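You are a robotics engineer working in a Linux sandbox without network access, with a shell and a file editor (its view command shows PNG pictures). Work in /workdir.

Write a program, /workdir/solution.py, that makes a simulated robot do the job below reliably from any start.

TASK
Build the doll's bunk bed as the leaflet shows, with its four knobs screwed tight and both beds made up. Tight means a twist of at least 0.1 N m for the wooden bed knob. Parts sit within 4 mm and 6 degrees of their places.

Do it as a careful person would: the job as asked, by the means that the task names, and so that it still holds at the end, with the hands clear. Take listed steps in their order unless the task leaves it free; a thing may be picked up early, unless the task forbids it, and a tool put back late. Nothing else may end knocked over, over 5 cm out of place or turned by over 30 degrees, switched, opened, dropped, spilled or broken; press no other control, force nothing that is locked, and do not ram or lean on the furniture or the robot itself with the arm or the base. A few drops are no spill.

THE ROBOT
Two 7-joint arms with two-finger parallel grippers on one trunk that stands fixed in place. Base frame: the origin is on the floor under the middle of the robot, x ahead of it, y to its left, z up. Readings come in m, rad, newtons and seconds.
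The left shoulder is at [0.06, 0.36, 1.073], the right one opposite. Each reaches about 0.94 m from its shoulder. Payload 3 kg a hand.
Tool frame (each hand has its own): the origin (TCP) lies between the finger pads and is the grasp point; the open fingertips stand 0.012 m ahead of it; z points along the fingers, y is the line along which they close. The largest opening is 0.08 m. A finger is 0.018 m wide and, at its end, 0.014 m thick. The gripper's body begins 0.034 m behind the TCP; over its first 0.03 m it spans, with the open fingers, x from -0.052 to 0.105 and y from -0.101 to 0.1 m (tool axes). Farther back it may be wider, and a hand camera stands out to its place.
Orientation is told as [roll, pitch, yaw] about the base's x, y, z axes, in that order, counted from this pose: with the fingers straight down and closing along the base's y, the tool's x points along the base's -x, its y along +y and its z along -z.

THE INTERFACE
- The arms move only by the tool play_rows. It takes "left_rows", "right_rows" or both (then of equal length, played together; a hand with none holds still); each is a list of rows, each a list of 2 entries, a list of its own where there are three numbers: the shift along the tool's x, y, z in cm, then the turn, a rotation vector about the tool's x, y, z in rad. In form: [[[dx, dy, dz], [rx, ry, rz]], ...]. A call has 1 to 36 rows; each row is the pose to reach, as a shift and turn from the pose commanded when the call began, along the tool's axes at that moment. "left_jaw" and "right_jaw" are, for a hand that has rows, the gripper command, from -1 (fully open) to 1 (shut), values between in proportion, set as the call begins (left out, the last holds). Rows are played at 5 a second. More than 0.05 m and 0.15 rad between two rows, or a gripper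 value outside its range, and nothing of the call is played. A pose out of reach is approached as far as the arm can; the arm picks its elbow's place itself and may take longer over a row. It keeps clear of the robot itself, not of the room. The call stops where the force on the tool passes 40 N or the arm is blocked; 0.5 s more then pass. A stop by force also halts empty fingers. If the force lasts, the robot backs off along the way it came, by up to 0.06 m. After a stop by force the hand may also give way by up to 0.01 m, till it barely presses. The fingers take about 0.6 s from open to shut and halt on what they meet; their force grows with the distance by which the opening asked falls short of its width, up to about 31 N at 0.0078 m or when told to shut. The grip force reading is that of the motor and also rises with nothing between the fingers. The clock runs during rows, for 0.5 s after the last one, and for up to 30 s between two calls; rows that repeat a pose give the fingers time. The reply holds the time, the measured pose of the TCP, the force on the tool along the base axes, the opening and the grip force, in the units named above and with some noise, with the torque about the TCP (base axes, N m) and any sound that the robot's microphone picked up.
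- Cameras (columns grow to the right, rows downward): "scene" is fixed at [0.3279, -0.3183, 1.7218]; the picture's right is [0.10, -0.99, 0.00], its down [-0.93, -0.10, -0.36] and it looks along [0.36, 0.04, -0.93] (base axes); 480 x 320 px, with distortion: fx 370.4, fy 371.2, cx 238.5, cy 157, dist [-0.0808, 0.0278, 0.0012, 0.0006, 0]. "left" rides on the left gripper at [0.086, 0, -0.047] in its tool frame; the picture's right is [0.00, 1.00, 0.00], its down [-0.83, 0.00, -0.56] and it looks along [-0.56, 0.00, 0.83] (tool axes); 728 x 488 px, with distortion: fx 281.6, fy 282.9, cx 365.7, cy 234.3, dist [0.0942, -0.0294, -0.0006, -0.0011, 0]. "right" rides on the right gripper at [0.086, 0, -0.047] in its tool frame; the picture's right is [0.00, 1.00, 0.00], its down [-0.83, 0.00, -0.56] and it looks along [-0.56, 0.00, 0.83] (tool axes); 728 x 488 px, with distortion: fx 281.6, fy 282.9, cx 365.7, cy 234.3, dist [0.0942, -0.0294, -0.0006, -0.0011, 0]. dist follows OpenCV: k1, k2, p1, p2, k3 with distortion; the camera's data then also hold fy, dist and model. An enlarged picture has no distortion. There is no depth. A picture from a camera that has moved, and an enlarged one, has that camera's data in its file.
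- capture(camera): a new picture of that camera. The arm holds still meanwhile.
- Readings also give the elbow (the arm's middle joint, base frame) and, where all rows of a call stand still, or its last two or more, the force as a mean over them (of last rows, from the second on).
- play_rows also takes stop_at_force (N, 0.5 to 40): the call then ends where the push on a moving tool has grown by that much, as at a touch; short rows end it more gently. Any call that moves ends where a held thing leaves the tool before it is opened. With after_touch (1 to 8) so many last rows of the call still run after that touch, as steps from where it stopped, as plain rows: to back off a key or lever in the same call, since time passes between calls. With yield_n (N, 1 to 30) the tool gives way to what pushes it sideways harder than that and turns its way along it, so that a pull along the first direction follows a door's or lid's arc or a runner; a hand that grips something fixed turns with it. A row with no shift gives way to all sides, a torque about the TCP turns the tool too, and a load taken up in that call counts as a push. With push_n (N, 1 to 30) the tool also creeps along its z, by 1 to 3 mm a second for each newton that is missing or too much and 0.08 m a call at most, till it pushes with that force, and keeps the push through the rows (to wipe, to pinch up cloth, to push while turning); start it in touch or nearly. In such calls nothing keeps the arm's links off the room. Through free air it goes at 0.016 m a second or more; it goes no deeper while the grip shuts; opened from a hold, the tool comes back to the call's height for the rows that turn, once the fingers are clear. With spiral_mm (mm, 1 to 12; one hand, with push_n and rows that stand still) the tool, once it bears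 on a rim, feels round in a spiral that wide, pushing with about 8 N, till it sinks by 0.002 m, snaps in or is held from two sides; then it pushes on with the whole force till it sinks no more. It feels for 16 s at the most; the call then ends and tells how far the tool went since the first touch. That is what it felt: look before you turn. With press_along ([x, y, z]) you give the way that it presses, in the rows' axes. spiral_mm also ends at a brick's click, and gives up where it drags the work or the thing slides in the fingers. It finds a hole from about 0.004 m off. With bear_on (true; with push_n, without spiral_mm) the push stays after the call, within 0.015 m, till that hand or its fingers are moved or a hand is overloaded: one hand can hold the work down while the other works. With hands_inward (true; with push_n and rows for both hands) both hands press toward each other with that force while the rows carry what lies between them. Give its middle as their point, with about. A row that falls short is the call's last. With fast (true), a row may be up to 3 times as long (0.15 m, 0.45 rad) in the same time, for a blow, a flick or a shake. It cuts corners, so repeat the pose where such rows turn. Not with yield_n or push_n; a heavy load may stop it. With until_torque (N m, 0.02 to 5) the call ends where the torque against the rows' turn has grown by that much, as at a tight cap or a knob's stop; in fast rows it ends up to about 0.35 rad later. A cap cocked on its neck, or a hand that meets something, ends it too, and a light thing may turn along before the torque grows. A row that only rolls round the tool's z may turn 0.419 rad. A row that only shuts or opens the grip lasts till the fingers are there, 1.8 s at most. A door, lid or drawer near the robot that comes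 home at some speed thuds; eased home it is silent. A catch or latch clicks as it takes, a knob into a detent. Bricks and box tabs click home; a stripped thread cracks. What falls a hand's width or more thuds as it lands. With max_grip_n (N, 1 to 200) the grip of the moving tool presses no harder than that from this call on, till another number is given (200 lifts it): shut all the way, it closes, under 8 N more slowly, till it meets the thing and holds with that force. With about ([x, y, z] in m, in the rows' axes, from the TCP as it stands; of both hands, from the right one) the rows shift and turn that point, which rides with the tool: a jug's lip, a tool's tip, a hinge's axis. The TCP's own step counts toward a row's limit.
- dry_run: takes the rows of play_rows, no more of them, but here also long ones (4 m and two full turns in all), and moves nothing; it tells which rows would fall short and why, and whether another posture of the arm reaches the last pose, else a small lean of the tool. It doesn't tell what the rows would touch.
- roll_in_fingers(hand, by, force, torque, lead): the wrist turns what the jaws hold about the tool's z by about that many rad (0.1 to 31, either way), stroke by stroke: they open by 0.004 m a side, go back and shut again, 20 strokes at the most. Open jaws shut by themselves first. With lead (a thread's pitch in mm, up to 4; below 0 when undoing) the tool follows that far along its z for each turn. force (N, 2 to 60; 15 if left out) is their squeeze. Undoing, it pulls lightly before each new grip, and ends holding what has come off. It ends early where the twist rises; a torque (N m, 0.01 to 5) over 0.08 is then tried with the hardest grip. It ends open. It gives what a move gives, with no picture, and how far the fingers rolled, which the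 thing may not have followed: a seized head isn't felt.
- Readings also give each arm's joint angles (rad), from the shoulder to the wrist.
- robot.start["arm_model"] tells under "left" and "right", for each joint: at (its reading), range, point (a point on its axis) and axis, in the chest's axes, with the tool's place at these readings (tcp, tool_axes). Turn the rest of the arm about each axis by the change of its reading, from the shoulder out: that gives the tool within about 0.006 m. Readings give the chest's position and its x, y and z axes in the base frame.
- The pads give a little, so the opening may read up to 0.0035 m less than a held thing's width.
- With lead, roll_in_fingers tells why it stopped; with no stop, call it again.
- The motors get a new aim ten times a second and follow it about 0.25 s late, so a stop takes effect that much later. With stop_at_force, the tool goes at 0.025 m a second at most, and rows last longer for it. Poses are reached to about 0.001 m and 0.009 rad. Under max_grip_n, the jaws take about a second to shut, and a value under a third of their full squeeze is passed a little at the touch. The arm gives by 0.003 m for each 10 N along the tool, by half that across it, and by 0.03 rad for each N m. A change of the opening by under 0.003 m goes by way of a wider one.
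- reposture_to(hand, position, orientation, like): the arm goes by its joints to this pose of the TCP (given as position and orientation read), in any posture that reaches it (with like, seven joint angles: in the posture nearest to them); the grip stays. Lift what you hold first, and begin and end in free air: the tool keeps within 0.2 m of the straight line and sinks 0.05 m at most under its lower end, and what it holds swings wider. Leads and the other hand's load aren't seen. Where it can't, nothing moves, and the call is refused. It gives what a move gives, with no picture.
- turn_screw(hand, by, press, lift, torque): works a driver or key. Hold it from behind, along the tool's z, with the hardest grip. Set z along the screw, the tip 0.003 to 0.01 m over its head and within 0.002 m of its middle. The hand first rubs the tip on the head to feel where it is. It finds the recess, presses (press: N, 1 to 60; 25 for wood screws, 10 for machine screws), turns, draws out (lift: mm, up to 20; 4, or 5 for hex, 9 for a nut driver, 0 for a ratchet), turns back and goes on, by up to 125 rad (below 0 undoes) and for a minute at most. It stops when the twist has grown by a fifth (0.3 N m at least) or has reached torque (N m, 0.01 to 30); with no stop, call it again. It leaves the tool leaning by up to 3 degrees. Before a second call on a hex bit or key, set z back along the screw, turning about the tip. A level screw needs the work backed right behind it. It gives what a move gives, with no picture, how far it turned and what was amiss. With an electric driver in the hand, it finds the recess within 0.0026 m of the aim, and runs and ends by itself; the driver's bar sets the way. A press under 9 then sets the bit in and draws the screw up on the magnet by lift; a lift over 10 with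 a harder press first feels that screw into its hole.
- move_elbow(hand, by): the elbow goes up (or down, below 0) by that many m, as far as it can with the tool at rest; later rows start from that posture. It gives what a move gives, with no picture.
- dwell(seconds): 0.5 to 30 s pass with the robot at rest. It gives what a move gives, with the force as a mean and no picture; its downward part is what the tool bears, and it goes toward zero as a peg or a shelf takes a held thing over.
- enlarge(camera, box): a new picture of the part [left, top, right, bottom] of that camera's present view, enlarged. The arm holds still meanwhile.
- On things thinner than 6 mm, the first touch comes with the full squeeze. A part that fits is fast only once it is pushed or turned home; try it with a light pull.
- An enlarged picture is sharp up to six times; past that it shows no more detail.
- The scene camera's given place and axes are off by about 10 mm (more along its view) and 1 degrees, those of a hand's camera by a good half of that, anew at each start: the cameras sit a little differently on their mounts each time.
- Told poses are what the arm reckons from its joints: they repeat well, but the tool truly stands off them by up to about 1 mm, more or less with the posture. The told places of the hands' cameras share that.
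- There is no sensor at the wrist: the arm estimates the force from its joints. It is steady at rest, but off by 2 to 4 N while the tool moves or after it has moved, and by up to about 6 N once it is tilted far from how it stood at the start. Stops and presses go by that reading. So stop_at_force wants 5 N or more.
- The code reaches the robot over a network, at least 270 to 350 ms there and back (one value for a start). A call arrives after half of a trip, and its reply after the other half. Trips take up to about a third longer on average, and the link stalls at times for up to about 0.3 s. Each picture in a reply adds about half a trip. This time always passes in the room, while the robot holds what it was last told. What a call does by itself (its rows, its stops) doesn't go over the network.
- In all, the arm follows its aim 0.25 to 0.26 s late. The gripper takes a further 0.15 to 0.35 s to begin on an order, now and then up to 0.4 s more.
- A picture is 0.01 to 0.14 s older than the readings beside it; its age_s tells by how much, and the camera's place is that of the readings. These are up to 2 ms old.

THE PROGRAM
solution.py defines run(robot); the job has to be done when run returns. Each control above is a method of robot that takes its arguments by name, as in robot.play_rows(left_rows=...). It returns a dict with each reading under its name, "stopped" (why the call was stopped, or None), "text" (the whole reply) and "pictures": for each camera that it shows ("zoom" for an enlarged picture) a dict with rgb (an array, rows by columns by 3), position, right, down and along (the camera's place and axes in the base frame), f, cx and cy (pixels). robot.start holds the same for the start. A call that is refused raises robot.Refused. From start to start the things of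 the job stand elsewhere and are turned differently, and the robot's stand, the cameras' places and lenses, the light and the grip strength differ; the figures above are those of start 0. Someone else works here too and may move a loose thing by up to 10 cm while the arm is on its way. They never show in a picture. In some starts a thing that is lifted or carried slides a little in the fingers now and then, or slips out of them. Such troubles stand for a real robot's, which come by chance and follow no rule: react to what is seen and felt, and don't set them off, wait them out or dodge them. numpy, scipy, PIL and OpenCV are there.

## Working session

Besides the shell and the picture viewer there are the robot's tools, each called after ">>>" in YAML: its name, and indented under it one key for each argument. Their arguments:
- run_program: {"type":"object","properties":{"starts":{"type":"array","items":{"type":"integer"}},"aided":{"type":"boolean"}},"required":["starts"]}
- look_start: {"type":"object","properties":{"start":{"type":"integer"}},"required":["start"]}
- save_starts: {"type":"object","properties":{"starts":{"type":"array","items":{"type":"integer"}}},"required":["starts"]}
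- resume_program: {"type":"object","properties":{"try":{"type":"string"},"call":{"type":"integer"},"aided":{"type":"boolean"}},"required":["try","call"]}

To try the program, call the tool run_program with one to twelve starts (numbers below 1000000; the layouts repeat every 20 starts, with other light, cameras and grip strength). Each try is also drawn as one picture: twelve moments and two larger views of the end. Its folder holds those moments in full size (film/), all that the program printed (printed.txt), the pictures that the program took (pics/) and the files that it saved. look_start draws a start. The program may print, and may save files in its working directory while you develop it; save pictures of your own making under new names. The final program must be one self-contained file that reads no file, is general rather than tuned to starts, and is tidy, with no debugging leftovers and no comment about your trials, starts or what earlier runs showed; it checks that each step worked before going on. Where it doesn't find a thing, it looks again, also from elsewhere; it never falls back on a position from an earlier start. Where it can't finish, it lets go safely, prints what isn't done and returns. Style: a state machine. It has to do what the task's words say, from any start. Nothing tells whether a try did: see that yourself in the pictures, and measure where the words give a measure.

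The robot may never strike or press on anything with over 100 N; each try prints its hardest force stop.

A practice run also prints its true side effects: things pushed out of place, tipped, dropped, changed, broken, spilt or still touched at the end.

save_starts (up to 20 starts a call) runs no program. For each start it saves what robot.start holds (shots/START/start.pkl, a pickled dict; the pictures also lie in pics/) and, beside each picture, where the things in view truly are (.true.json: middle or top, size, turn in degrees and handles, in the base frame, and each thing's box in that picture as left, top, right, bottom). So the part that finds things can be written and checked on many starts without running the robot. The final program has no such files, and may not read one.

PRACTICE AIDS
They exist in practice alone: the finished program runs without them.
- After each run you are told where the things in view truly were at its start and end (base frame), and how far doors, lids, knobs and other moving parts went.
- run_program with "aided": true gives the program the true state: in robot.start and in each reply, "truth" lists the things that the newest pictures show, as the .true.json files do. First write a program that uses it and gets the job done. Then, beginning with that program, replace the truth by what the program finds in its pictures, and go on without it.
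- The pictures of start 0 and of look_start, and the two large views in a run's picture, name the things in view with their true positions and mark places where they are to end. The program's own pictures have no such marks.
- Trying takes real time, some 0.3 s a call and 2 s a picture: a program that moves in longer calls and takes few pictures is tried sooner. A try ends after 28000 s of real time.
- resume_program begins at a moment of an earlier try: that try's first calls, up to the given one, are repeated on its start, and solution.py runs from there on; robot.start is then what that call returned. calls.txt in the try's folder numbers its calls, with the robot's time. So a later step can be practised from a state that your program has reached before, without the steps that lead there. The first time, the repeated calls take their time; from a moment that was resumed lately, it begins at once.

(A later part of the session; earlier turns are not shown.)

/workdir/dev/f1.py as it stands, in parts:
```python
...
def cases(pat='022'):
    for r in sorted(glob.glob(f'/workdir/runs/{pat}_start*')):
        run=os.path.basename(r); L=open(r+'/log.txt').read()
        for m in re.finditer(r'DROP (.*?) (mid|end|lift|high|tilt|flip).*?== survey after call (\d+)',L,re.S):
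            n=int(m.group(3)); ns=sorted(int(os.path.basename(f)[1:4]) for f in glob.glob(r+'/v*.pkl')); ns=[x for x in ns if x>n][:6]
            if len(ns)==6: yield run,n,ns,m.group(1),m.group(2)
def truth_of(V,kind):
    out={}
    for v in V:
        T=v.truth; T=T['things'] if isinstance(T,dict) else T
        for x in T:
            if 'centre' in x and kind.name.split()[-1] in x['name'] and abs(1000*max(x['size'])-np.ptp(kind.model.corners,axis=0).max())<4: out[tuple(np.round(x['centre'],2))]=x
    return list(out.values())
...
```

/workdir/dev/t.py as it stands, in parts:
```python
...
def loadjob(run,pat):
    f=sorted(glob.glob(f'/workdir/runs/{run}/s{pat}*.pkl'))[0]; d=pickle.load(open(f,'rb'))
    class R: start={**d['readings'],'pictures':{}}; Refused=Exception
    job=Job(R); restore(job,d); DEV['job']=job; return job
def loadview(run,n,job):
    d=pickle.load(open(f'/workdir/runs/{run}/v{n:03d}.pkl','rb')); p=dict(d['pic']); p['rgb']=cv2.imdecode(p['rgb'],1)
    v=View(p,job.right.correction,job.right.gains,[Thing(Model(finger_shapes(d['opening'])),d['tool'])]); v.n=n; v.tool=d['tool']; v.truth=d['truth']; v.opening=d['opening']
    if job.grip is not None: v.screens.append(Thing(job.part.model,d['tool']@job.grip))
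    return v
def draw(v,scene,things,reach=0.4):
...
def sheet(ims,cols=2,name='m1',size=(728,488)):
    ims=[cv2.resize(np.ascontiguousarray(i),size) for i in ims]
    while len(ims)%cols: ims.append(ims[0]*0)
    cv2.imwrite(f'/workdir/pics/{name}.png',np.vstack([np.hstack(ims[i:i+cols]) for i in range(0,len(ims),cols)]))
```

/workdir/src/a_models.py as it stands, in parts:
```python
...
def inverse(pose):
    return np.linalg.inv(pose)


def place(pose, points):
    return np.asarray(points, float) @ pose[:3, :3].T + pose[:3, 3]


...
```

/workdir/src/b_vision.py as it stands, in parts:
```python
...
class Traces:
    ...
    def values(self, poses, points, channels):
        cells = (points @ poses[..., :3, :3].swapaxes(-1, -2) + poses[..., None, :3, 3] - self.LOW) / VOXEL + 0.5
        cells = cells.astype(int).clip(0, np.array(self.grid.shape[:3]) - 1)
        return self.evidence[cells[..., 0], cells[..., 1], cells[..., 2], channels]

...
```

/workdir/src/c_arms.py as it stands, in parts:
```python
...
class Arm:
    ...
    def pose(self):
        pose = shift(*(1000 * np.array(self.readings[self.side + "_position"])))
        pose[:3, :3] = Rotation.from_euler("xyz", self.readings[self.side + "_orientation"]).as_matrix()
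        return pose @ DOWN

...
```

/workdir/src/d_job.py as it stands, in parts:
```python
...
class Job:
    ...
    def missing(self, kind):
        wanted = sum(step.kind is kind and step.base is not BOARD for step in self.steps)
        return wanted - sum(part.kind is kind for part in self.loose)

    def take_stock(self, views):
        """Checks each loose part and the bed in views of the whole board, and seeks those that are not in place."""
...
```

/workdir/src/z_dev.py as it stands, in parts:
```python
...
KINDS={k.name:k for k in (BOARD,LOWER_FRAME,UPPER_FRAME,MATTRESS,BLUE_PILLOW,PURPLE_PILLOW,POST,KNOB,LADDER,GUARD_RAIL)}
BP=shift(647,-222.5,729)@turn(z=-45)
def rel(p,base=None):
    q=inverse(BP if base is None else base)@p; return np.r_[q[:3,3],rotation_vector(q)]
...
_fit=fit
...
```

```bash
cd /workdir && sed -n 331,700p src/d_*.py
```

```text
            return self.tighten_knobs
        if not self.steps:
            return self.inspect
        if not self.candidates():
            return self.survey
        for part in self.candidates():
            route = self.route(part)
            if route:
                return self.begin(part, *route)
        return self.clear_way

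    def clear_way(self):
        """Sets aside a loose part that leaves the fingers no room at the one that is needed."""
        for part, other in itertools.product(self.candidates(), self.loose):
            near = difference(part.pose, other.pose)[0] < part.model.radius + other.model.radius + 40
            if other is not part and near and not other.holder and self.route(part, without=other):
                relief = Relief(self.board, [thing for thing in self.standing if thing is not other])
                for aside in Relief(self.board, self.standing).set_downs(other.kind):
                    route = plan_set_down(self.right, relief, other.kind, other.pose, aside)
                    if route:
                        return self.begin(other, *route)
        raise Trouble(f"there is no way to take the {self.step.kind.name}")

    def begin(self, part, move, end):
        self.part, self.move = part, move
        if not np.allclose(end, self.goal):
            self.steps.insert(0, Step(part.kind, BOARD, inverse(self.board.pose) @ end))
        return self.approach

    def approach(self):
        """Goes over the part and looks whether it is still there."""
        part, expected = self.part, self.part.pose
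        self.travel(self.right, part.pose @ self.move.hold @ self.move.skew @ BACK_OFF, 28, self.move.opening)
        if self.follow_part([self.look()], part) < (0.55 if part.holder or self.tries else 0.8):
            raise Trouble(f"the {part.kind.name} is not where it was")
        distance, angle = difference(expected, part.pose)
        return self.grasp if distance < 6 and angle < 6 else self.choose

    def grasp(self):
        arm, part = self.right, self.part
        pick = part.pose @ self.move.hold @ self.move.skew
        behind = pick @ BACK_OFF
        arm.move(raised(behind, max(0, arm.pose[2, 3] - behind[2, 3] - 10)))
        if arm.feel_to(behind, pick) and difference(arm.pose, pick)[0] > 3:
            raise Trouble(f"the fingers met something over the {part.kind.name}")
        arm.set_fingers(0, max_grip_n=part.kind.squeeze)
        if abs(arm.opening - self.move.width + 0.7) > 2.5:
            self.let_go(self.move.opening)
            raise Trouble(f"the fingers missed the {part.kind.name}")
        grip = self.move.skew @ inverse(arm.pose) @ part.pose
        self.grip = shift(y=-place(grip, self.move.point)[1]) @ grip
        self.loose.remove(part)
        part.holder = None
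        arm.move(raised(arm.pose, 30), stride=10)
        return self.carry

    def let_go(self, opening):
        arm = self.right
        arm.set_fingers(opening)
        self.grip = None
        if lean(arm.pose) > 10:
            arm.move(arm.pose @ BACK_OFF, stride=4)

    def put_pose(self, height=0.0):
        """The tool's pose that has the held part at its goal, or some height above it."""
        return raised(self.goal @ self.move.twin @ inverse(self.grip), height)

    def carry(self):
        self.still_held()
        aside = self.step.stand_off * (-1 if self.move.point[1] > 0 else 1) * self.goal[:3, 1]
        self.travel(self.right, shift(*aside) @ self.put_pose(self.step.depth + 6), gap=8)
        return self.align

    def align(self):
        """Brings the part just over its place, by looking at both in the same picture."""
        arm, step = self.right, self.step
        for _ in range(4):
            self.still_held()
            views = [self.look()]
            self.follow_held(views)
            if step.base is not BOARD:
                if self.follow_bed(views, self.base(step.base), self.goal[:3, 3]) < (0.55 if self.tries else 0.65):
                    raise Trouble("the bed is not where it was")
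            over = self.put_pose(step.depth + 6)
            distance, angle = difference(arm.pose, over)
            if distance < 5 and angle < 3:
                return self.seat
            height = max(arm.pose[2, 3] - over[2, 3], 0)
            arm.move(raised(over, height), stride=15)
            if height > 2 and arm.feel_to(over):
                raise Trouble(f"the {self.part.kind.name} met something over its place")
            if step.stand_off:
                return self.seat
        raise Trouble(f"the {self.part.kind.name} does not come to rest over its place")

    def seat(self):
        arm, step = self.right, self.step
        room = arm.clearance(Relief(self.board, self.standing), self.put_pose(), hand_points(self.move.parting))
        short = np.clip(FINGER_GAP + 1 - room, 0, step.kind.fall)
        over, firm = self.put_pose(step.depth + 3), (step.pegged or step.kind is KNOB) and not short
        arm.follow(arm.path(arm.pose, over, 2.0) + arm.path(over, self.put_pose(-3 if firm else short), 4.0),
                   stop_at_force=6)
        for feeling_round in ({}, {"spiral_mm": 4 if self.tries else 2.5}):
            if step.pegged and arm.pose[2, 3] > self.put_pose(short + 2.5)[2, 3]:
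                arm.press(9, rows=10, **feeling_round)
        self.still_held()
        if arm.pose[2, 3] > self.put_pose(max(short + 2.5, 3, step.depth / 2))[2, 3]:
            raise Trouble(f"the {step.kind.name} does not go in")
        return self.run_down if step.kind is KNOB and step.base is not BOARD else self.release

    def run_down(self):
        """Screws the knob most of the way down, which takes too little twist to move the bed."""
        arm = self.right
        arm.roll(arm.attitude(arm.pose)[2] + WRIST_RANGE, STROKE_SINK + 0.5)
        for _ in range(FREE_STROKES - 1):
            arm.roll(-STROKE, wait=3, lift=self.goal[2, 3] + 12 - arm.pose[2, 3], opening=KNOB_OPENING)
            if arm.roll(STROKE, STROKE_SINK, wait=3, opening=0):
                break
        return self.release

    def release(self):
        part = self.part
        part.pose = self.goal @ self.move.twin
        (self.loose if self.step.base is BOARD else self.built).append(part)
        self.let_go(self.move.parting)
        self.rise(self.right)
        if self.step.base is not BOARD:
            return self.check
        self.loose.remove(part)
        self.tries += 1
        return self.survey if self.tries < MOST_TRIES else self.give_up

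    def sits_right(self, views, part, step):
        """Fits a part that was put in its place; a pegged one that is near enough counts as being there exactly."""
        pegged = step.pegged or part.kind is KNOB
        goal = raised(self.base(step.base).pose @ step.place, -FREE_STROKES * STROKE_SINK * (part.kind is KNOB))
        part.pose = expected = min((goal @ twin for twin in part.model.twins),
                                   key=lambda pose: difference(pose, part.pose)[1])
        support = fit(views, self.scene, [part], (1, 1, 2, 1, 1, 3) if pegged else (5, 5, 1, 1, 1, 5))
        distance, angle = difference(expected, part.pose)
        if support < 0.55 or distance > (4.5 if part.kind is KNOB else 3) or angle > 4:
            return False
        if pegged:
            part.pose = expected
        return True

    def take_back(self, part):
        self.built.remove(part)
        self.loose.append(part)
        self.part = part
        raise Trouble(f"the {part.kind.name} does not sit right")

    def check(self):
        """Looks whether the part sits as it should, and if it seems not to, again from farther off."""
        part, step = self.part, self.step
        views = [self.look()]
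        if self.follow_bed(views, self.base(step.base), part.pose[:3, 3]) < 0.55 or not self.sits_right(views, part, step):
            views = self.bed_views()
            self.check_bed(views)
            if not self.sits_right(views, part, step):
                self.take_back(part)
        if part.kind is KNOB:
            self.slack_knobs.append((part, step))
        self.placed.append((part, self.steps.pop(0)))
        self.tries = 0
        return self.choose

    def inspect(self):
        """Looks at the finished bed from two sides; what is out of place on the top bunk is done again."""
        views = self.bed_views()
        self.check_bed(views)
        for part, step in self.placed[::-1]:
            if step.base is UPPER_FRAME and part.kind is not KNOB and not self.sits_right(views, part, step):
                self.placed.remove((part, step))
                self.steps.append(step)
                self.take_back(part)
        return self.finish

    # -- states: tightening

    def hold_bed(self, arm, end):
        """Presses on the rail at the head end (-1) or the foot end (1), leaning away from the other hand."""
        frame = self.base(UPPER_FRAME)
        touch = frame.pose @ tool_pose((81.6 * end, 0, 29), 90 + 90 * end, -20)
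        self.travel(arm, touch, 10, opening=0)
        if arm is self.right:
            before = frame.pose
            if self.follow_bed([self.look()], frame, frame.pose[:3, 3]) < 0.6:
                raise Trouble("the bed is not where it was")
            touch = frame.pose @ inverse(before) @ touch
        if not arm.feel_to(raised(touch, -6), force=6) or difference(arm.pose, touch)[0] > 5:
            raise Trouble(f"the {arm.side} hand does not feel the bed")
        arm.press(10, rows=6, bear_on=True)

    def take_knob(self, arm, point, wrist, squeeze):
        """Lets go of a knob, turns the wrist back and grips it anew."""
        arm.roll(arm.attitude(arm.pose)[2] - wrist, wait=3, lift=2, opening=KNOB_OPENING)
        arm.move(arm.upright(point, wrist))
        arm.set_fingers(0, max_grip_n=squeeze)
        if abs(arm.opening - 21.3) > 2.5:
            raise Trouble("the fingers missed a knob")

    def is_tight(self, arm, point):
        self.take_knob(arm, point, 0, FIRM_SQUEEZE)
        reply = arm.call("roll_in_fingers", hand=arm.side, by=1.0, force=FIRM_SQUEEZE, torque=TIGHT)
        return "rose to the torque" in (reply["stopped"] or "")

    def tighten(self, arm, knob, step):
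        """Screws a knob down till the lightly shut fingers slip, and then tight.

        On its way down it drags its post round as far as the socket lets it. So it is backed off once, which drags
        the post the other way; the post is set square, and pressed down while the knob is tightened.
        """
        frame = self.base(UPPER_FRAME)
        over_seat = *step.place[:2, 3], KNOB_SEAT + 17.5
        self.travel(arm, arm.upright(place(frame.pose, over_seat), WRIST_RANGE), 10, KNOB_OPENING + 6)
        if arm is self.right:
            self.follow_bed([self.look()], frame, place(frame.pose, over_seat))
        point = place(frame.pose, over_seat)
        grip = arm.upright(point, WRIST_RANGE)
        arm.move(raised(grip, arm.pose[2, 3] - grip[2, 3] - 4))
        if arm.feel_to(grip) and difference(arm.pose, grip)[0] > 3:
            raise Trouble("the fingers met something over a knob")
        for strokes in (4, 2, 2):
            for _ in range(strokes):
                self.take_knob(arm, point, WRIST_RANGE, LIGHT_SQUEEZE)
                arm.roll(STROKE, STROKE_SINK)
            self.take_knob(arm, point, 30, FIRM_SQUEEZE)
            arm.roll(-BACK_TURN, stride=8)
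            arm.roll(POST_PLAY, stride=2.1)
            arm.play([(0, 0, 4.5, 0, 0, 0)])
            arm.roll(BACK_TURN + 30, stride=8)
            if self.is_tight(arm, point):
                knob.pose = frame.pose @ shift(*step.place[:2, 3], KNOB_SEAT)
                return
        raise Trouble("a knob does not get tight")

    def tighten_knobs(self):
        """One hand keeps the bed from turning while the other tightens the two knobs at the far end."""
        for worker, helper, end in ((self.right, self.left, 1), (self.left, self.right, -1)):
            knobs = [(knob, step) for knob, step in self.slack_knobs if step.place[0, 3] * end > 0]
            if not knobs:
                continue
            self.travel(self.right, self.right.upright(place(self.base(UPPER_FRAME).pose, (130, 0, 70)), 90))
            try:
                self.hold_bed(helper, -end)
                for knob, step in knobs:
                    self.tighten(worker, knob, step)
                    self.slack_knobs.remove((knob, step))
            finally:
                worker.set_fingers(KNOB_OPENING)
                self.rise(worker)
                self.rise(helper)
        self.park(self.left)
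        self.tries = 0
        return self.choose

    # -- states: trouble, and the end

    def recover(self):
        arm = self.right
        if not self.built:
            return self.find_board
        if self.grip is not None and arm.holds(self.move.width):
            self.rise(arm)
            self.check_bed(self.overview())
            return self.carry
        if self.grip is not None:
            below = Relief(self.board, self.standing).gap(arm.pose @ self.grip, self.part.model.points)
            self.part.pose, self.grip = raised(arm.pose @ self.grip, -max(below, 0)), None
        arm.set_fingers(min(arm.opening + 8, 80))
        self.rise(arm)
        self.park(self.left)
        return self.survey

    def give_up(self):
        print("Not done:", ", ".join([step.kind.name for step in self.steps if step.base is not BOARD]
                                     + ["tightening a knob"] * len(self.slack_knobs)))
        arm = self.right
        if self.grip is not None and arm.holds(self.move.width):
            spot = next(Relief(self.board, self.standing).free_places(1))
            corners = place(arm.pose @ self.grip, self.part.model.corners)
            down = shift(*(spot[:3, 3] - (*corners.mean(0)[:2], corners[:, 2].min()))) @ arm.pose
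            self.travel(arm, down)
            arm.feel_to(down)
            arm.set_fingers(80)
        for arm in (self.left, self.right):
            self.park(arm)

    def finish(self):
        self.park(self.right)
        print("The bunk bed is built.")


def run(robot):
    Job(robot).run()
```

```bash
cd /workdir && cat src/z_dev.py; cat dev/x2.py; cat dev/t.py; cat dev/f1.py; cat dev/ed.py; cat build.sh lg.sh
```

```text
# ======================================================== development only
import pickle, time, os, sys, traceback
np.set_printoptions(precision=1, suppress=True, linewidth=220)
KINDS={k.name:k for k in (BOARD,LOWER_FRAME,UPPER_FRAME,MATTRESS,BLUE_PILLOW,PURPLE_PILLOW,POST,KNOB,LADDER,GUARD_RAIL)}
BP=shift(647,-222.5,729)@turn(z=-45)
def rel(p,base=None):
    q=inverse(BP if base is None else base)@p; return np.r_[q[:3,3],rotation_vector(q)]
LOG=open('log.txt','w'); TRUTH=open('truth.pkl','wb'); DEV={'n':0,'job':None,'pic':0,'fit':0,'truth':None}
def log(*a): print(*a,file=LOG,flush=True)
def pack(t): 
    if t is None: return None
    name=t.kind.name if t.kind else next(('H',k.name) for k in KINDS.values() if k.holder is t.model)
    return (name,t.pose)
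def pstep(s): return LEAFLET.index(s) if s in LEAFLET else (s.kind.name,s.place)
def ustep(s): return LEAFLET[s] if isinstance(s,int) else Step(KINDS[s[0]],BOARD,s[1])
def dump(job,state):
    things=[job.board]+job.standing+([job.part] if job.part and job.part not in job.standing else [])
    ix=lambda t: None if t is None else things.index(t)
    d=dict(state=state,things=[pack(t) for t in things],holder=[ix(t.holder) if t else None for t in things],holders=[ix(t) for t in job.holders],loose=[ix(t) for t in job.loose],built=[ix(t) for t in job.built],
       part=ix(job.part),steps=[pstep(s) for s in job.steps],slack=[(ix(k),pstep(s)) for k,s in job.slack_knobs],placed=[(ix(k),pstep(s)) for k,s in job.placed],grip=job.grip,move=None if job.move is None else dict(job.move.__dict__),
       corr=job.right.correction,gains=job.right.gains,readings={k:v for k,v in job.right.readings.items() if k not in('pictures','truth')},tries=job.tries,n=DEV['n'],extra={k:v for k,v in job.__dict__.items() if isinstance(v,(int,float,bool,str))})
    return d
def restore(job,d):
    T=[Thing(KINDS[n[1]].holder,p) if isinstance(n,tuple) else Thing(KINDS[n].model,p,KINDS[n]) for n,p in d['things']]
    for t,h in zip(T,d['holder']): t.holder=None if h is None else T[h]
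    job.board=T[0]; job.holders,job.loose,job.built=([T[i] for i in d[k]] for k in('holders','loose','built'))
    job.part=None if d['part'] is None else T[d['part']]; job.steps=[ustep(s) for s in d['steps']]; job.slack_knobs=[(T[k],ustep(s)) for k,s in d['slack']]
    job.placed=[(T[k],ustep(s)) for k,s in d.get('placed',[])]
    job.grip=d['grip']; job.move=None if d['move'] is None else Move(**{'skew':np.eye(4),**d['move']}); job.right.correction=d['corr']; job.right.gains=d['gains']; job.__dict__.update(d['extra']); DEV['n']=d['n']
_call=Arm.call
def call(self,control,**a):
    DEV['n']+=1
    try: r=_call(self,control,**a)
    except Trouble as e: log('   REFUSED',e); raise
    tr=''
    if 'truth' in r:
        T=DEV['truth']=r['truth']; T=T['things'] if isinstance(T,dict) else T; job=DEV['job']
        pickle.dump((DEV['n'],r.get('t'),T),TRUTH); TRUTH.flush()
        if job.grip is not None and self is job.right and control=='capture':
            c=place(self.pose@job.grip,job.part.model.middle); sz=np.ptp(job.part.model.corners,axis=0).max()
            C=[x for x in T if 'centre' in x and abs(1000*max(x['size'])-sz)<4]
            if C:
                x=min(C,key=lambda x:np.linalg.norm(1000*np.array(x['centre'])-c))
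                log('      TRUE held',x['name'],'off in tool',(1000*np.array(x['centre'])-c)@self.pose[:3,:3],'tilt',x.get('tilt'),'yaw',x.get('yaw'))
        if job.slack_knobs and job.steps[0].kind is not KNOB:
            def near(name):
                C=[x for x in T if name in x['name'] and 'centre' in x]
                return min(C,key=lambda x:np.linalg.norm(1000*np.array(x['centre'][:2])-self.pose[:2,3]))['yaw'] if C else np.nan
            tr='post/knob %.0f/%.0f fr %.0f'%(near('post')-near('upper'),(near('knob')-near('upper')+180)%360-180,near('upper'))
    if control not in('capture','enlarge'):
        ex=[l[:150] for l in r['text'].split('\n') if not l.startswith(('stops so far','left_','right_','chest','t:','right joints','left joints','stopped')) and l.strip()]
        rows=a.get(self.side+'_rows',[])
        log(f"   #{DEV['n']} t={r.get('t')} {self.side[0]} {control if control!='play_rows' else len(rows)}",{k:(round(v,2) if isinstance(v,float) else v) for k,v in a.items() if not k.endswith('rows') and k!='press_along'},rel(self.pose)[:3],'wr',round(self.attitude(self.pose)[2]),'q7',r[self.side+'_joint angles'][6],'w',round(self.opening,1),'g',r[self.side+'_finger_force'],'F',r[self.side+'_ft_force'],'Tz',r[self.side+'_torque'][2],tr,(r['stopped'] or '')[:130],ex or '')
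    return r
Arm.call=call
_view=Arm.view
def view(self,picture):
    v=_view(self,picture); v.n=DEV['n']; v.raw=picture; v.tool=self.pose; v.opening=self.opening
    pickle.dump(dict(pic={**picture,'rgb':cv2.imencode('.png',picture['rgb'])[1]},tool=self.pose,opening=self.opening,truth=DEV['truth']),open(f'v{v.n:03d}.pkl','wb'))
    return v
Arm.view=view
def mark(v,scene,things):
    im=getattr(v,'drawn',None)
    if im is None: im=v.drawn=np.ascontiguousarray(v.rgb.clip(0,255).astype(np.uint8))
    o=outline(v,scene+[x for x in things if x not in scene],things)
    if len(o[0]):
        off,tr,den=match_edges(v,*o,0.4)
        for p,d,w,x in zip(v.project(o[0])[0],off,tr,den):
            cv2.circle(im,tuple(np.round(p*16).astype(int)),12,(0,255,0) if w>0.2 and abs(d)<1.5 else (255,0,0) if x else (255,255,0),-1,cv2.LINE_AA,4)
    cv2.imwrite(f'v{v.n:03d}.jpg',im[::-1,::-1,::-1])
_fit=fit
def fit(views,scene,things,*a,**k):
    p0=things[0].pose; s=_fit(views,scene,things,*a,**k)
    if things[0].kind:
        who=sys._getframe(1).f_code.co_name; t=things[0]; job=DEV['job']
        log(f'      fit {who} {t.kind.name} v{[v.n for v in views]} sup {s:.2f}',rel(t.pose),'moved',rel(t.pose,p0))
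        if len(views)<3:
            for v in views: mark(v,scene,things)
    return s
_fh=Job.follow_held
def follow_held(self,views):
    g=self.grip; s=_fh(self,views); c=self.part.model.middle
    log(f'      held {self.part.kind.name} v{[v.n for v in views]} sup {s:.2f}',rel(self.part.pose),'slid',place(self.grip,c)-place(g,c),rotation_vector(self.grip@inverse(g)))
    v=views[0]; scr=v.screens.pop(); mark(v,self.scene,[self.part]); v.screens.append(scr); return s
Job.follow_held=follow_held
_bm=best_match
def best_match(views,scene,model,plan,*a,**k):
    r=_bm(views,scene,model,plan,*a,**k)
    log('      match',next((x.name for x in KINDS.values() if x.model is model),'composite'),round(r[0],2),round(r[1],2),rel(r[2])); return r
_fl=find_lying
def find_lying(views,scene,kind,plan):
    p=_fl(views,scene,kind,plan); log('      lying',kind.name,None if p is None else rel(p)); return p
_cal=calibrate
def calibrate(*a):
    r=_cal(*a); log('      calibrate',rel(r[0],np.eye(4)),rel(r[1]),round(r[2],2)); return r
RESUME=None; STOP=None
def run(robot):
    start=robot.start
    class R:
        Refused=robot.Refused
        def __getattr__(s,k): return getattr(robot,k)
    r=R(); d=None
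    if RESUME and start.get('t',1)>0:
        d=pickle.load(open(RESUME,'rb')); r.start={**d['readings'],**{k:v for k,v in start.items() if k!='pictures'},'pictures':{}}
    job=DEV['job']=Job(r)
    if d: restore(job,d)
    for name in 'find_board calibrate_camera survey choose approach grasp carry align seat run_down release check tighten_knobs recover give_up finish inspect clear_way'.split():
        if not hasattr(job,name): continue
        def wrap(f,name):
            def g():
                log(f"== {name} after call {DEV['n']} step {job.steps[0].kind.name if job.steps else None}/{len(job.steps)} cpu {time.process_time():.0f}")
                if job.built: pickle.dump(dump(job,name),open(f"s{DEV['n']:03d}_{name}.pkl",'wb'))
                if STOP and STOP(job,name): return None
                try: return f()
                except Trouble as e: log('TROUBLE',e); raise
            g.__name__=name; return g
        setattr(job,name,wrap(getattr(job,name),name))
    if d: job.find_board_,job.find_board=job.find_board,getattr(job,d['state'])
    try: job.run()
    except Exception: log(traceback.format_exc()); raise
    print('t',job.right.readings['t'],'calls',DEV['n'],'cpu',round(time.process_time()))
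STOP=lambda job,name: job.right.readings["t"]>TLIM
TLIM=560; MOST_TRIES=6; FREE_STROKES=0
L_=LEAFLET
SC=[[(0,'mid'),(1,'high'),(2,'lift'),(3,'lift'),(4,'mid'),(5,'end')],
    [(0,'flip'),(1,'end'),(2,'lift'),(3,'mid'),(4,'lift'),(5,'lift')],
    [(0,'end'),(1,'flip'),(2,'end'),(3,'lift'),(4,'lift'),(5,'mid')],
    [(2,'lift'),(3,'lift'),(4,'lift'),(5,'lift'),(0,'tilt')],
    [(2,'lift'),(3,None),(4,None),(5,None),(6,'mid'),(7,'tilt'),(8,'mid'),(9,'end')],
    [(2,None),(3,'lift'),(4,None),(5,None),(6,'end'),(7,'end'),(8,'tilt'),(9,'lift')],
    [(2,None),(3,None),(4,None),(5,None),(6,'tilt'),(7,'mid'),(8,'flip'),(9,'tilt')],
    [(2,None),(3,None),(4,None),(5,None),(6,None),(11,'end'),(13,'lift'),(14,'lift')],
    [(2,None),(3,None),(4,None),(5,None),(6,None),(13,'lift'),(14,'lift'),(11,'mid')],
    [(2,None),(3,None),(4,None),(5,None),(6,None),(11,None),(13,'mid'),(14,'end'),(12,'end')],
    [(2,None),(3,None),(4,None),(5,None),(6,None),(13,None),(14,'lift'),(11,'flip')],
    [(2,None),(3,None),(4,None),(5,None),(6,None),(14,'mid'),(13,'end'),(12,'mid')]]
_init=Job.__init__
def init(self,robot):
    _init(self,robot); x=float(robot.start['pictures']['scene']['position'][0])
    i=int(np.argmin([abs(k-x) for k in KEYS])); log('SCENARIO',i,SC[i])
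    DEV['drops']={id(L_[n]):m for n,m in SC[i] if m}; DEV['rng']=np.random.default_rng(i+SEED)
    mine=[L_[n] for n,_ in SC[i]]; self.steps=mine+[s for s in L_ if s not in mine]; DEV['mine']=mine
Job.__init__=init
_choose=Job.choose
def choose(self):
    self.slack_knobs=[]
    real=[s for s in self.steps if s.base is not BOARD]
    if not real or real[0] not in DEV['mine']: return self.finish
    return _choose(self)
Job.choose=choose
Job.run_down=lambda self: self.release
_carry=Job.carry
def carry(self):
    mode=DEV['drops'].pop(id(self.step),None); arm=self.right; rng=DEV['rng']; k=self.part.kind
    if mode and arm.holds(self.move.width):
        a=rng.uniform(0,2*np.pi); d=np.array([np.cos(a),np.sin(a),0])
        if k in(LADDER,GUARD_RAIL): d=BP[:3,1]*(1 if k is LADDER else rng.choice([-1,1]))
        p=arm.pose; about=lambda p,v: shift(*p[:3,3])@turn(*v)@shift(*-p[:3,3])@p
        if mode=='lift': arm.move(about(shift(*(d*5))@p,np.cross(Z,d)*(5 if k is LADDER else 2)))
        elif mode=='high': arm.move(raised(p,80))
        elif mode in('tilt','flip'):
            ax=p[:3,0] if k in(MATTRESS,UPPER_FRAME) else p[:3,1]
            q=raised(p,30 if mode=='tilt' else 70); arm.move(q); ang=(25 if mode=='tilt' else 45)
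            arm.move(next(r for r in(about(q,ax*ang),about(q,-ax*ang),q) if arm.reaches(r) and arm.clearance(Relief(self.board,self.standing),r,hand_points(80))>8 or r is q))
        else:
            end=self.put_pose(self.step.depth+8); path=arm.path(p,end,10)
            self.travel(arm,shift(*(d*10))@end if mode=='end' else raised(path[int(rng.uniform(.35,.8)*len(path))],25),gap=8)
        log('DROP',k.name,mode,rel(arm.pose@self.grip)); arm.set_fingers(self.move.width+14)
    return _carry(self)
Job.carry=carry
_gu=Job.give_up
def give_up(self):
    log('GIVEUP',self.step.kind.name)
    if self.grip is not None and self.right.holds(self.move.width): _gu(self)
    self.grip=None; self.steps=[s for s in self.steps if s.base is not BOARD]; s=self.steps.pop(0); self.tries=0
    if s.kind is UPPER_FRAME: return None
    if self.missing(s.kind)<0 and self.part in self.loose: self.loose.remove(self.part); self.holders.append(self.part)
    return self.choose
Job.give_up=give_up
_sv=Job.survey
def survey(self):
    try: return _sv(self)
    except Trouble: self.tries+=2; raise
Job.survey=survey
_cw=Job.clear_way
def clear_way(self):
    try: return _cw(self)
    except Trouble: self.tries+=2; raise
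Job.clear_way=clear_way
import sys,pickle,glob,importlib,os,time
import numpy as np, cv2
os.chdir('/tmp')
for f in sorted(glob.glob('/workdir/src/[a-z]_*.py')): exec(compile(open(f).read(),f,'exec'))
os.chdir('/workdir')
fit=_fit
np.set_printoptions(precision=2,suppress=True,linewidth=200)
ST0=pickle.load(open('/workdir/shots/0/start.pkl','rb'))
def loadjob(run,pat):
    f=sorted(glob.glob(f'/workdir/runs/{run}/s{pat}*.pkl'))[0]; d=pickle.load(open(f,'rb'))
    class R: start={**d['readings'],'pictures':{}}; Refused=Exception
    job=Job(R); restore(job,d); DEV['job']=job; return job
def loadview(run,n,job):
    d=pickle.load(open(f'/workdir/runs/{run}/v{n:03d}.pkl','rb')); p=dict(d['pic']); p['rgb']=cv2.imdecode(p['rgb'],1)
    v=View(p,job.right.correction,job.right.gains,[Thing(Model(finger_shapes(d['opening'])),d['tool'])]); v.n=n; v.tool=d['tool']; v.truth=d['truth']; v.opening=d['opening']
    if job.grip is not None: v.screens.append(Thing(job.part.model,d['tool']@job.grip))
    return v
def draw(v,scene,things,reach=0.4):
    im=np.ascontiguousarray(v.rgb.clip(0,255).astype(np.uint8))
    scene=scene+[t for t in things if t not in scene]
    o=outline(v,scene,things)
    if len(o[0]):
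        off,tr,den=match_edges(v,*o,reach); px=v.project(o[0])[0]
        for p,n,d,t,x in zip(px,o[1],off,tr,den):
            c=(0,255,0) if t>0.2 and abs(d)<1.5 else (255,0,0) if x else (255,255,0)
            cv2.circle(im,tuple(np.round(p*16).astype(int)),12,c,-1,cv2.LINE_AA,4)
    return im[::-1,::-1,::-1]
def sheet(ims,cols=2,name='m1',size=(728,488)):
    ims=[cv2.resize(np.ascontiguousarray(i),size) for i in ims]
    while len(ims)%cols: ims.append(ims[0]*0)
    cv2.imwrite(f'/workdir/pics/{name}.png',np.vstack([np.hstack(ims[i:i+cols]) for i in range(0,len(ims),cols)]))
exec(open('/workdir/dev/t.py').read())
import re
def cases(pat='022'):
    for r in sorted(glob.glob(f'/workdir/runs/{pat}_start*')):
        run=os.path.basename(r); L=open(r+'/log.txt').read()
        for m in re.finditer(r'DROP (.*?) (mid|end|lift|high|tilt|flip).*?== survey after call (\d+)',L,re.S):
            n=int(m.group(3)); ns=sorted(int(os.path.basename(f)[1:4]) for f in glob.glob(r+'/v*.pkl')); ns=[x for x in ns if x>n][:6]
            if len(ns)==6: yield run,n,ns,m.group(1),m.group(2)
def truth_of(V,kind):
    out={}
    for v in V:
        T=v.truth; T=T['things'] if isinstance(T,dict) else T
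        for x in T:
            if 'centre' in x and kind.name.split()[-1] in x['name'] and abs(1000*max(x['size'])-np.ptp(kind.model.corners,axis=0).max())<4: out[tuple(np.round(x['centre'],2))]=x
    return list(out.values())
if __name__=='__main__':
  sel=sys.argv[1:]
  ims=[]
  for run,n,ns,name,mode in cases():
    if sel and f'{run[9:]}:{n}' not in sel: continue
    job=loadjob(run,f'{n:03d}_survey'); V=[loadview(run,k,job) for k in ns]; kind=job.part.kind
    t0=time.time(); tr=Traces(V,job.scene,job.board.pose,kind.model); P=tr.search([np.eye(4),*kind.rests])
    print(run,n,name,mode,round(time.time()-t0,1))
    T=truth_of(V,kind); best=None
    for p in P:
        t=Thing(kind.model,p); s=fit(V,job.scene,[t],(10,10,6,8,8,8),5); lk=likeness(V,job.scene,t); c=place(t.pose,kind.model.middle)
        x=min(T,key=lambda x:np.linalg.norm(1000*np.array(x['centre'])-c)); q=1.8*(s-.5)*lk
        print('    sc %.2f %.2f sup %.2f like %.2f q %.2f'%(tr.score(p),tr.score(t.pose),s,lk,q),'pre',round(np.linalg.norm(1000*np.array(x['centre'])-place(p,kind.model.middle)),1),'err',round(np.linalg.norm(1000*np.array(x['centre'])-c),1),'tilt',round(np.degrees(np.arccos(t.pose[2,2]))),x['tilt'],place(inverse(BP),c).round())
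        if best is None or q>best[0]: best=q,t
    ims.append(draw(V[4],job.scene,[best[1]]))
  sheet(ims,3)
A,B,C,D,Z='/workdir/src/a_models.py','/workdir/src/b_vision.py','/workdir/src/c_arms.py','/workdir/src/d_job.py','/workdir/src/z_dev.py'
def sub(f,a,b):
    s=open(f).read(); assert s.count(a)==1,(f,a,s.count(a)); open(f,'w').write(s.replace(a,b))
def span(f,a,b,new):
    s=open(f).read(); assert s.count(a)==1,(a,s.count(a)); i=s.index(a); j=len(s) if b is None else s.index(b,i); open(f,'w').write(s[:i]+new+s[j:])
#!/bin/bash
# ./build.sh final | ./build.sh dev 'extra python'
cd /workdir
cat src/[a-y]_*.py > solution.py
if [ "$1" = dev ]; then cat src/z_dev.py >> solution.py; echo "$2" >> solution.py; fi
python -c "import solution"
#!/bin/bash
# lg.sh run from to  : compact log between call numbers
awk -v a=$2 -v b=$3 '/after call/{n=$5} /^   #/{n=substr($1,2)+0} n>=a && n<=b' runs/$1/log.txt | sed -e "s/ q7 [-0-9.]*//; s/'//g; s/  */ /g; s/ cpu.*//; s/after call //; s/right_//; s/fit follow_//" | cut -c1-${4:-200}
```

```bash
cd /workdir && ./build.sh final && cat > dev/f2.py <<'EOF'
exec(open('/workdir/dev/f1.py').read().split("if __name__")[0])
sel=sys.argv[1:]
def truths(V):
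    out={}
    for v in V:
        T=v.truth; T=T['things'] if isinstance(T,dict) else T
        for x in T:
            if 'centre' in x: out[tuple(np.round(x['centre'],2))+(x['name'],)]=x
    return list(out.values())
for run,n,ns,name,mode in cases():
    if sel and f'{run[9:]}:{n}' not in sel: continue
    job=loadjob(run,f'{n:03d}_survey'); V=[loadview(run,k,job) for k in ns]; kind=job.part.kind
    before=list(job.loose); t0=time.time()
    try: job.take_stock(V)
    except Trouble as e: print('TROUBLE',e)
    print(run,n,name,mode,round(time.time()-t0,1),'missing',{k.name:job.missing(k) for k in KINDS.values() if job.missing(k)})
    for p in job.loose:
        if p in before: continue
        T=truth_of(V,p.kind); c=place(p.pose,p.model.middle)
        if not T: print('    no truth',p.kind.name); continue
        x=min(T,key=lambda x:np.linalg.norm(1000*np.array(x['centre'])-c))
        print('    ',p.kind.name,'err',round(np.linalg.norm(1000*np.array(x['centre'])-c),1),'tilt',round(np.degrees(np.arccos(np.clip(p.pose[2,2],-1,1)))),x['tilt'],place(inverse(BP),c).round(),'holder' if p.holder else '')
EOF
timeout 550 python dev/f2.py
```

```text
022_start10 26 post lift 5.0 missing {}
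     post err 2.0 tilt 0 0 [-161.  114.   59.] holder
022_start10 96 upper frame mid 24.0 missing {}
     upper frame err 1.2 tilt 116 116 [76. 18. 70.] 
022_start11 38 post lift 3.1 missing {}
     post err 1.2 tilt 0 0 [-221.  115.   59.] holder
022_start11 96 upper frame end 31.2 missing {}
     upper frame err 1.1 tilt 17 17 [ 10.  29. 137.] 
     knob err 0.9 tilt 0 0 [-221.   45.   10.] 
     knob err 1.1 tilt 0 0 [-161.   45.   10.] 
TROUBLE the bed is not to be seen
022_start12 77 upper frame tilt 34.7 missing {'knob': 1}
     upper frame err 1.3 tilt 0 0 [258. 106.   8.] 
     knob err 1.8 tilt 14 0 [-340.   46.   10.] 
022_start12 133 knob mid 3.6 missing {}
     knob err 1.5 tilt 0 0 [-65. -55.  10.] 
022_start12 212 knob flip 6.2 missing {}
     knob err 2.4 tilt 180 142 [-216.   50.   10.] 
022_start13 89 mattress end 15.2 missing {}
     mattress err 1.5 tilt 14 13 [  2.  22. 137.] 
022_start13 125 ladder lift 22.5 missing {}
     ladder err 1.0 tilt 98 98 [-309.  -16.   17.] 
     knob err 1.2 tilt 0 0 [-340.   46.   10.] 
     knob err 1.7 tilt 6 0 [-279.   46.    9.] 
022_start14 87 ladder lift 14.6 missing {}
     ladder err 1.2 tilt 98 98 [-310.  -17.   18.] 
     knob err 1.3 tilt 0 0 [-341.   44.    9.] 
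     knob err 1.9 tilt 0 0 [-281.   44.    9.] 
022_start15 106 ladder mid 16.4 missing {}
     ladder err 0.9 tilt 0 0 [-128.  -48.   68.] 
022_start15 143 guard rail end 12.0 missing {}
     guard rail err 2.2 tilt 83 90 [-24.  26. 147.] 
022_start15 193 purple pillow end 14.1 missing {}
     purple pillow err 0.9 tilt 2 1 [-52.  23. 156.] 
022_start18 102 guard rail lift 13.8 missing {}
     guard rail err 1.2 tilt 108 109 [-175.  -59.    8.] 
022_start18 178 mattress flip 4.9 missing {}
     mattress err 1.4 tilt 0 0 [228.   2.  10.] 
022_start19 95 guard rail mid 14.4 missing {}
     guard rail err 1.4 tilt 1 0 [-77. -31.  19.] 
022_start19 131 ladder end 14.3 missing {'ladder': 1, 'guard rail': -1}
022_start19 166 purple pillow mid 11.2 missing {'guard rail': -1}
     purple pillow err 1.3 tilt 26 24 [ 33.  -2. 145.] 
022_start6 44 mattress mid 17.4 missing {}
     mattress err 1.6 tilt 13 12 [91. 11. 48.] 
022_start6 80 blue pillow high 4.8 missing {}
     blue pillow err 1.6 tilt 0 0 [351. -16.   7.] 
022_start6 109 post lift 2.9 missing {}
     post err 2.3 tilt 0 0 [-161.  114.   58.] holder
022_start6 146 post lift 2.9 missing {}
     post err 1.1 tilt 0 0 [-222.  114.   58.] holder
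022_start6 183 post mid 12.7 missing {}
     post err 1.8 tilt 114 113 [-121.   24.   25.] 
022_start8 43 mattress end 17.8 missing {}
     mattress err 1.7 tilt 12 9 [-9. 34. 44.] 
TROUBLE the bed is not to be seen
022_start8 80 blue pillow flip 17.5 missing {'blue pillow': 1}
TROUBLE the bed is not to be seen
022_start8 151 post lift 7.1 missing {}
022_start9 26 post lift 3.2 missing {}
     post err 0.5 tilt 0 0 [-159.  115.   59.] holder
022_start9 60 post lift 3.0 missing {}
     post err 1.2 tilt 0 0 [-220.  115.   59.] holder
022_start9 95 post lift 3.6 missing {}
     post err 0.5 tilt 0 0 [-279.  115.   59.] holder
022_start9 129 post lift 11.5 missing {}
     post err 0.7 tilt 105 105 [-340.  178.    9.] 
022_start9 180 mattress tilt 4.2 missing {}
     mattress err 0.6 tilt 0 0 [226. -10.  11.] 
```

```bash
cd /workdir && cat > dev/f3.py <<'EOF'
exec(open('/workdir/dev/f1.py').read().split("if __name__")[0])
sel=sys.argv[1:]
def log(*a): print(*a)
def fit(views,scene,things,*a,**k):
    p0=things[0].pose; s=_fit(views,scene,things,*a,**k)
    if things[0].kind: print('   fit',sys._getframe(1).f_code.co_name,things[0].kind.name,round(s,2),rel(things[0].pose))
    return s
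ims=[]
for run,n,ns,name,mode in cases():
    if sel and f'{run[9:]}:{n}' not in sel: continue
    print(run,n)
    job=loadjob(run,f'{n:03d}_survey'); V=[loadview(run,k,job) for k in ns]; kind=job.part.kind
    try: job.take_stock(V)
    except Trouble as e: print('TROUBLE',e)
    T=V[1].truth; T=T['things'] if isinstance(T,dict) else T
    for x in T:
        if 'centre' in x: print('   T',x['name'],place(inverse(BP),1000*np.array(x['centre'])).round(),x.get('yaw'),x.get('tilt'))
    ims+=[draw(v,job.scene,job.built+job.loose) for v in V]
sheet(ims,3)
EOF
python dev/f3.py 11:96
```

```text
022_start11 96
   fit follow_bed lower frame 0.4 [-0.35 30.11  0.35  0.    0.    0.23]
   fit follow_bed lower frame 0.4 [-0.36 30.11  0.36  0.    0.    0.23]
      match composite 0.23 0.4 [-0.37 30.17  0.01  0.    0.    0.24]
   fit follow_part mattress 0.98 [ 224.85 -110.07    0.01    0.      0.      0.05]
   fit follow_part mattress 0.81 [224.96 -14.95   0.01   0.     0.     0.06]
   fit follow_part blue pillow 0.94 [351.63 -14.65   0.01   0.     0.   179.89]
   fit follow_part purple pillow 0.89 [ 351.52 -109.8     0.01    0.      0.    179.42]
   fit follow_part guard rail 0.94 [-175.41  -80.18    2.01    0.      0.    179.98]
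   fit follow_part ladder 0.94 [-311.15  -85.52    0.01    0.      0.     -0.54]
   fit follow_part knob 0.55 [-160.57   44.81    0.01    0.      0.     14.38]
   fit follow_part knob 0.77 [-221.21   44.87    0.01    0.      0.     -0.59]
   fit follow_part knob 0.94 [-281.18   44.91    0.01    0.      0.     -0.3 ]
   fit follow_part knob 0.95 [-341.44   44.94    0.01    0.      0.     -0.69]
      match upper frame 0.08 0.18 [ 70.28 161.91   0.01   0.     0.     0.89]
      lying upper frame [  9.91  26.3  129.53 -17.44  -0.15  -0.76]
   fit follow_part upper frame 0.91 [  9.91  26.3  129.53 -17.44  -0.15  -0.76]
      match knob 0.85 0.93 [-221.14   44.85    0.01    0.      0.     -0.12]
      lying knob [-221.14   44.85    0.01    0.      0.     -0.12]
   fit follow_part knob 0.93 [-221.14   44.84    0.01    0.      0.     -0.15]
      match knob 0.85 0.89 [-160.57   44.82    0.01    0.      0.     14.22]
      match knob 0.76 0.83 [-155.92   53.25   11.21   89.45   53.59  -89.45]
      match knob 0.69 0.78 [-158.56   45.5    20.41  -21.83  178.67    0.  ]
      lying knob [-160.57   44.82    0.01    0.      0.     14.22]
   fit follow_part knob 0.89 [-160.57   44.81    0.01    0.      0.     14.43]
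   fit follow_bed lower frame 0.93 [-0.35 30.13  0.35  0.    0.    0.24]
   T upper bunk frame [ 11.  29. 137.] -46.0 17
   T bed post [-89.  -9.  82.] -45.0 0
   T bed post [89. -7. 82.] -44.0 0
   T bed post [-89.  68.  82.] -45.0 0
   T bed post [89. 70. 82.] -45.0 1
   T doll mattress [225. -16.  11.] -45.0 0
   T blue doll pillow [352. -15.   8.] -45.0 0
   T doll mattress [ 225. -111.   11.] -45.0 0
   T purple doll pillow [ 352. -111.    8.] -45.0 0
   T guard rail [-174.  -80.   20.] -45.0 0
   T bunk ladder [-309.  -85.   69.] -45.0 0
   T wooden bed knob [-340.   44.   10.] -45.0 0
   T wooden bed knob [-280.   45.   10.] -45.0 0
   T wooden bed knob [-220.   45.   10.] -45.0 0
   T wooden bed knob [-159.   45.   10.] -45.0 0
   T lower bunk frame [ 0. 29. 20.] -45.0 0
```

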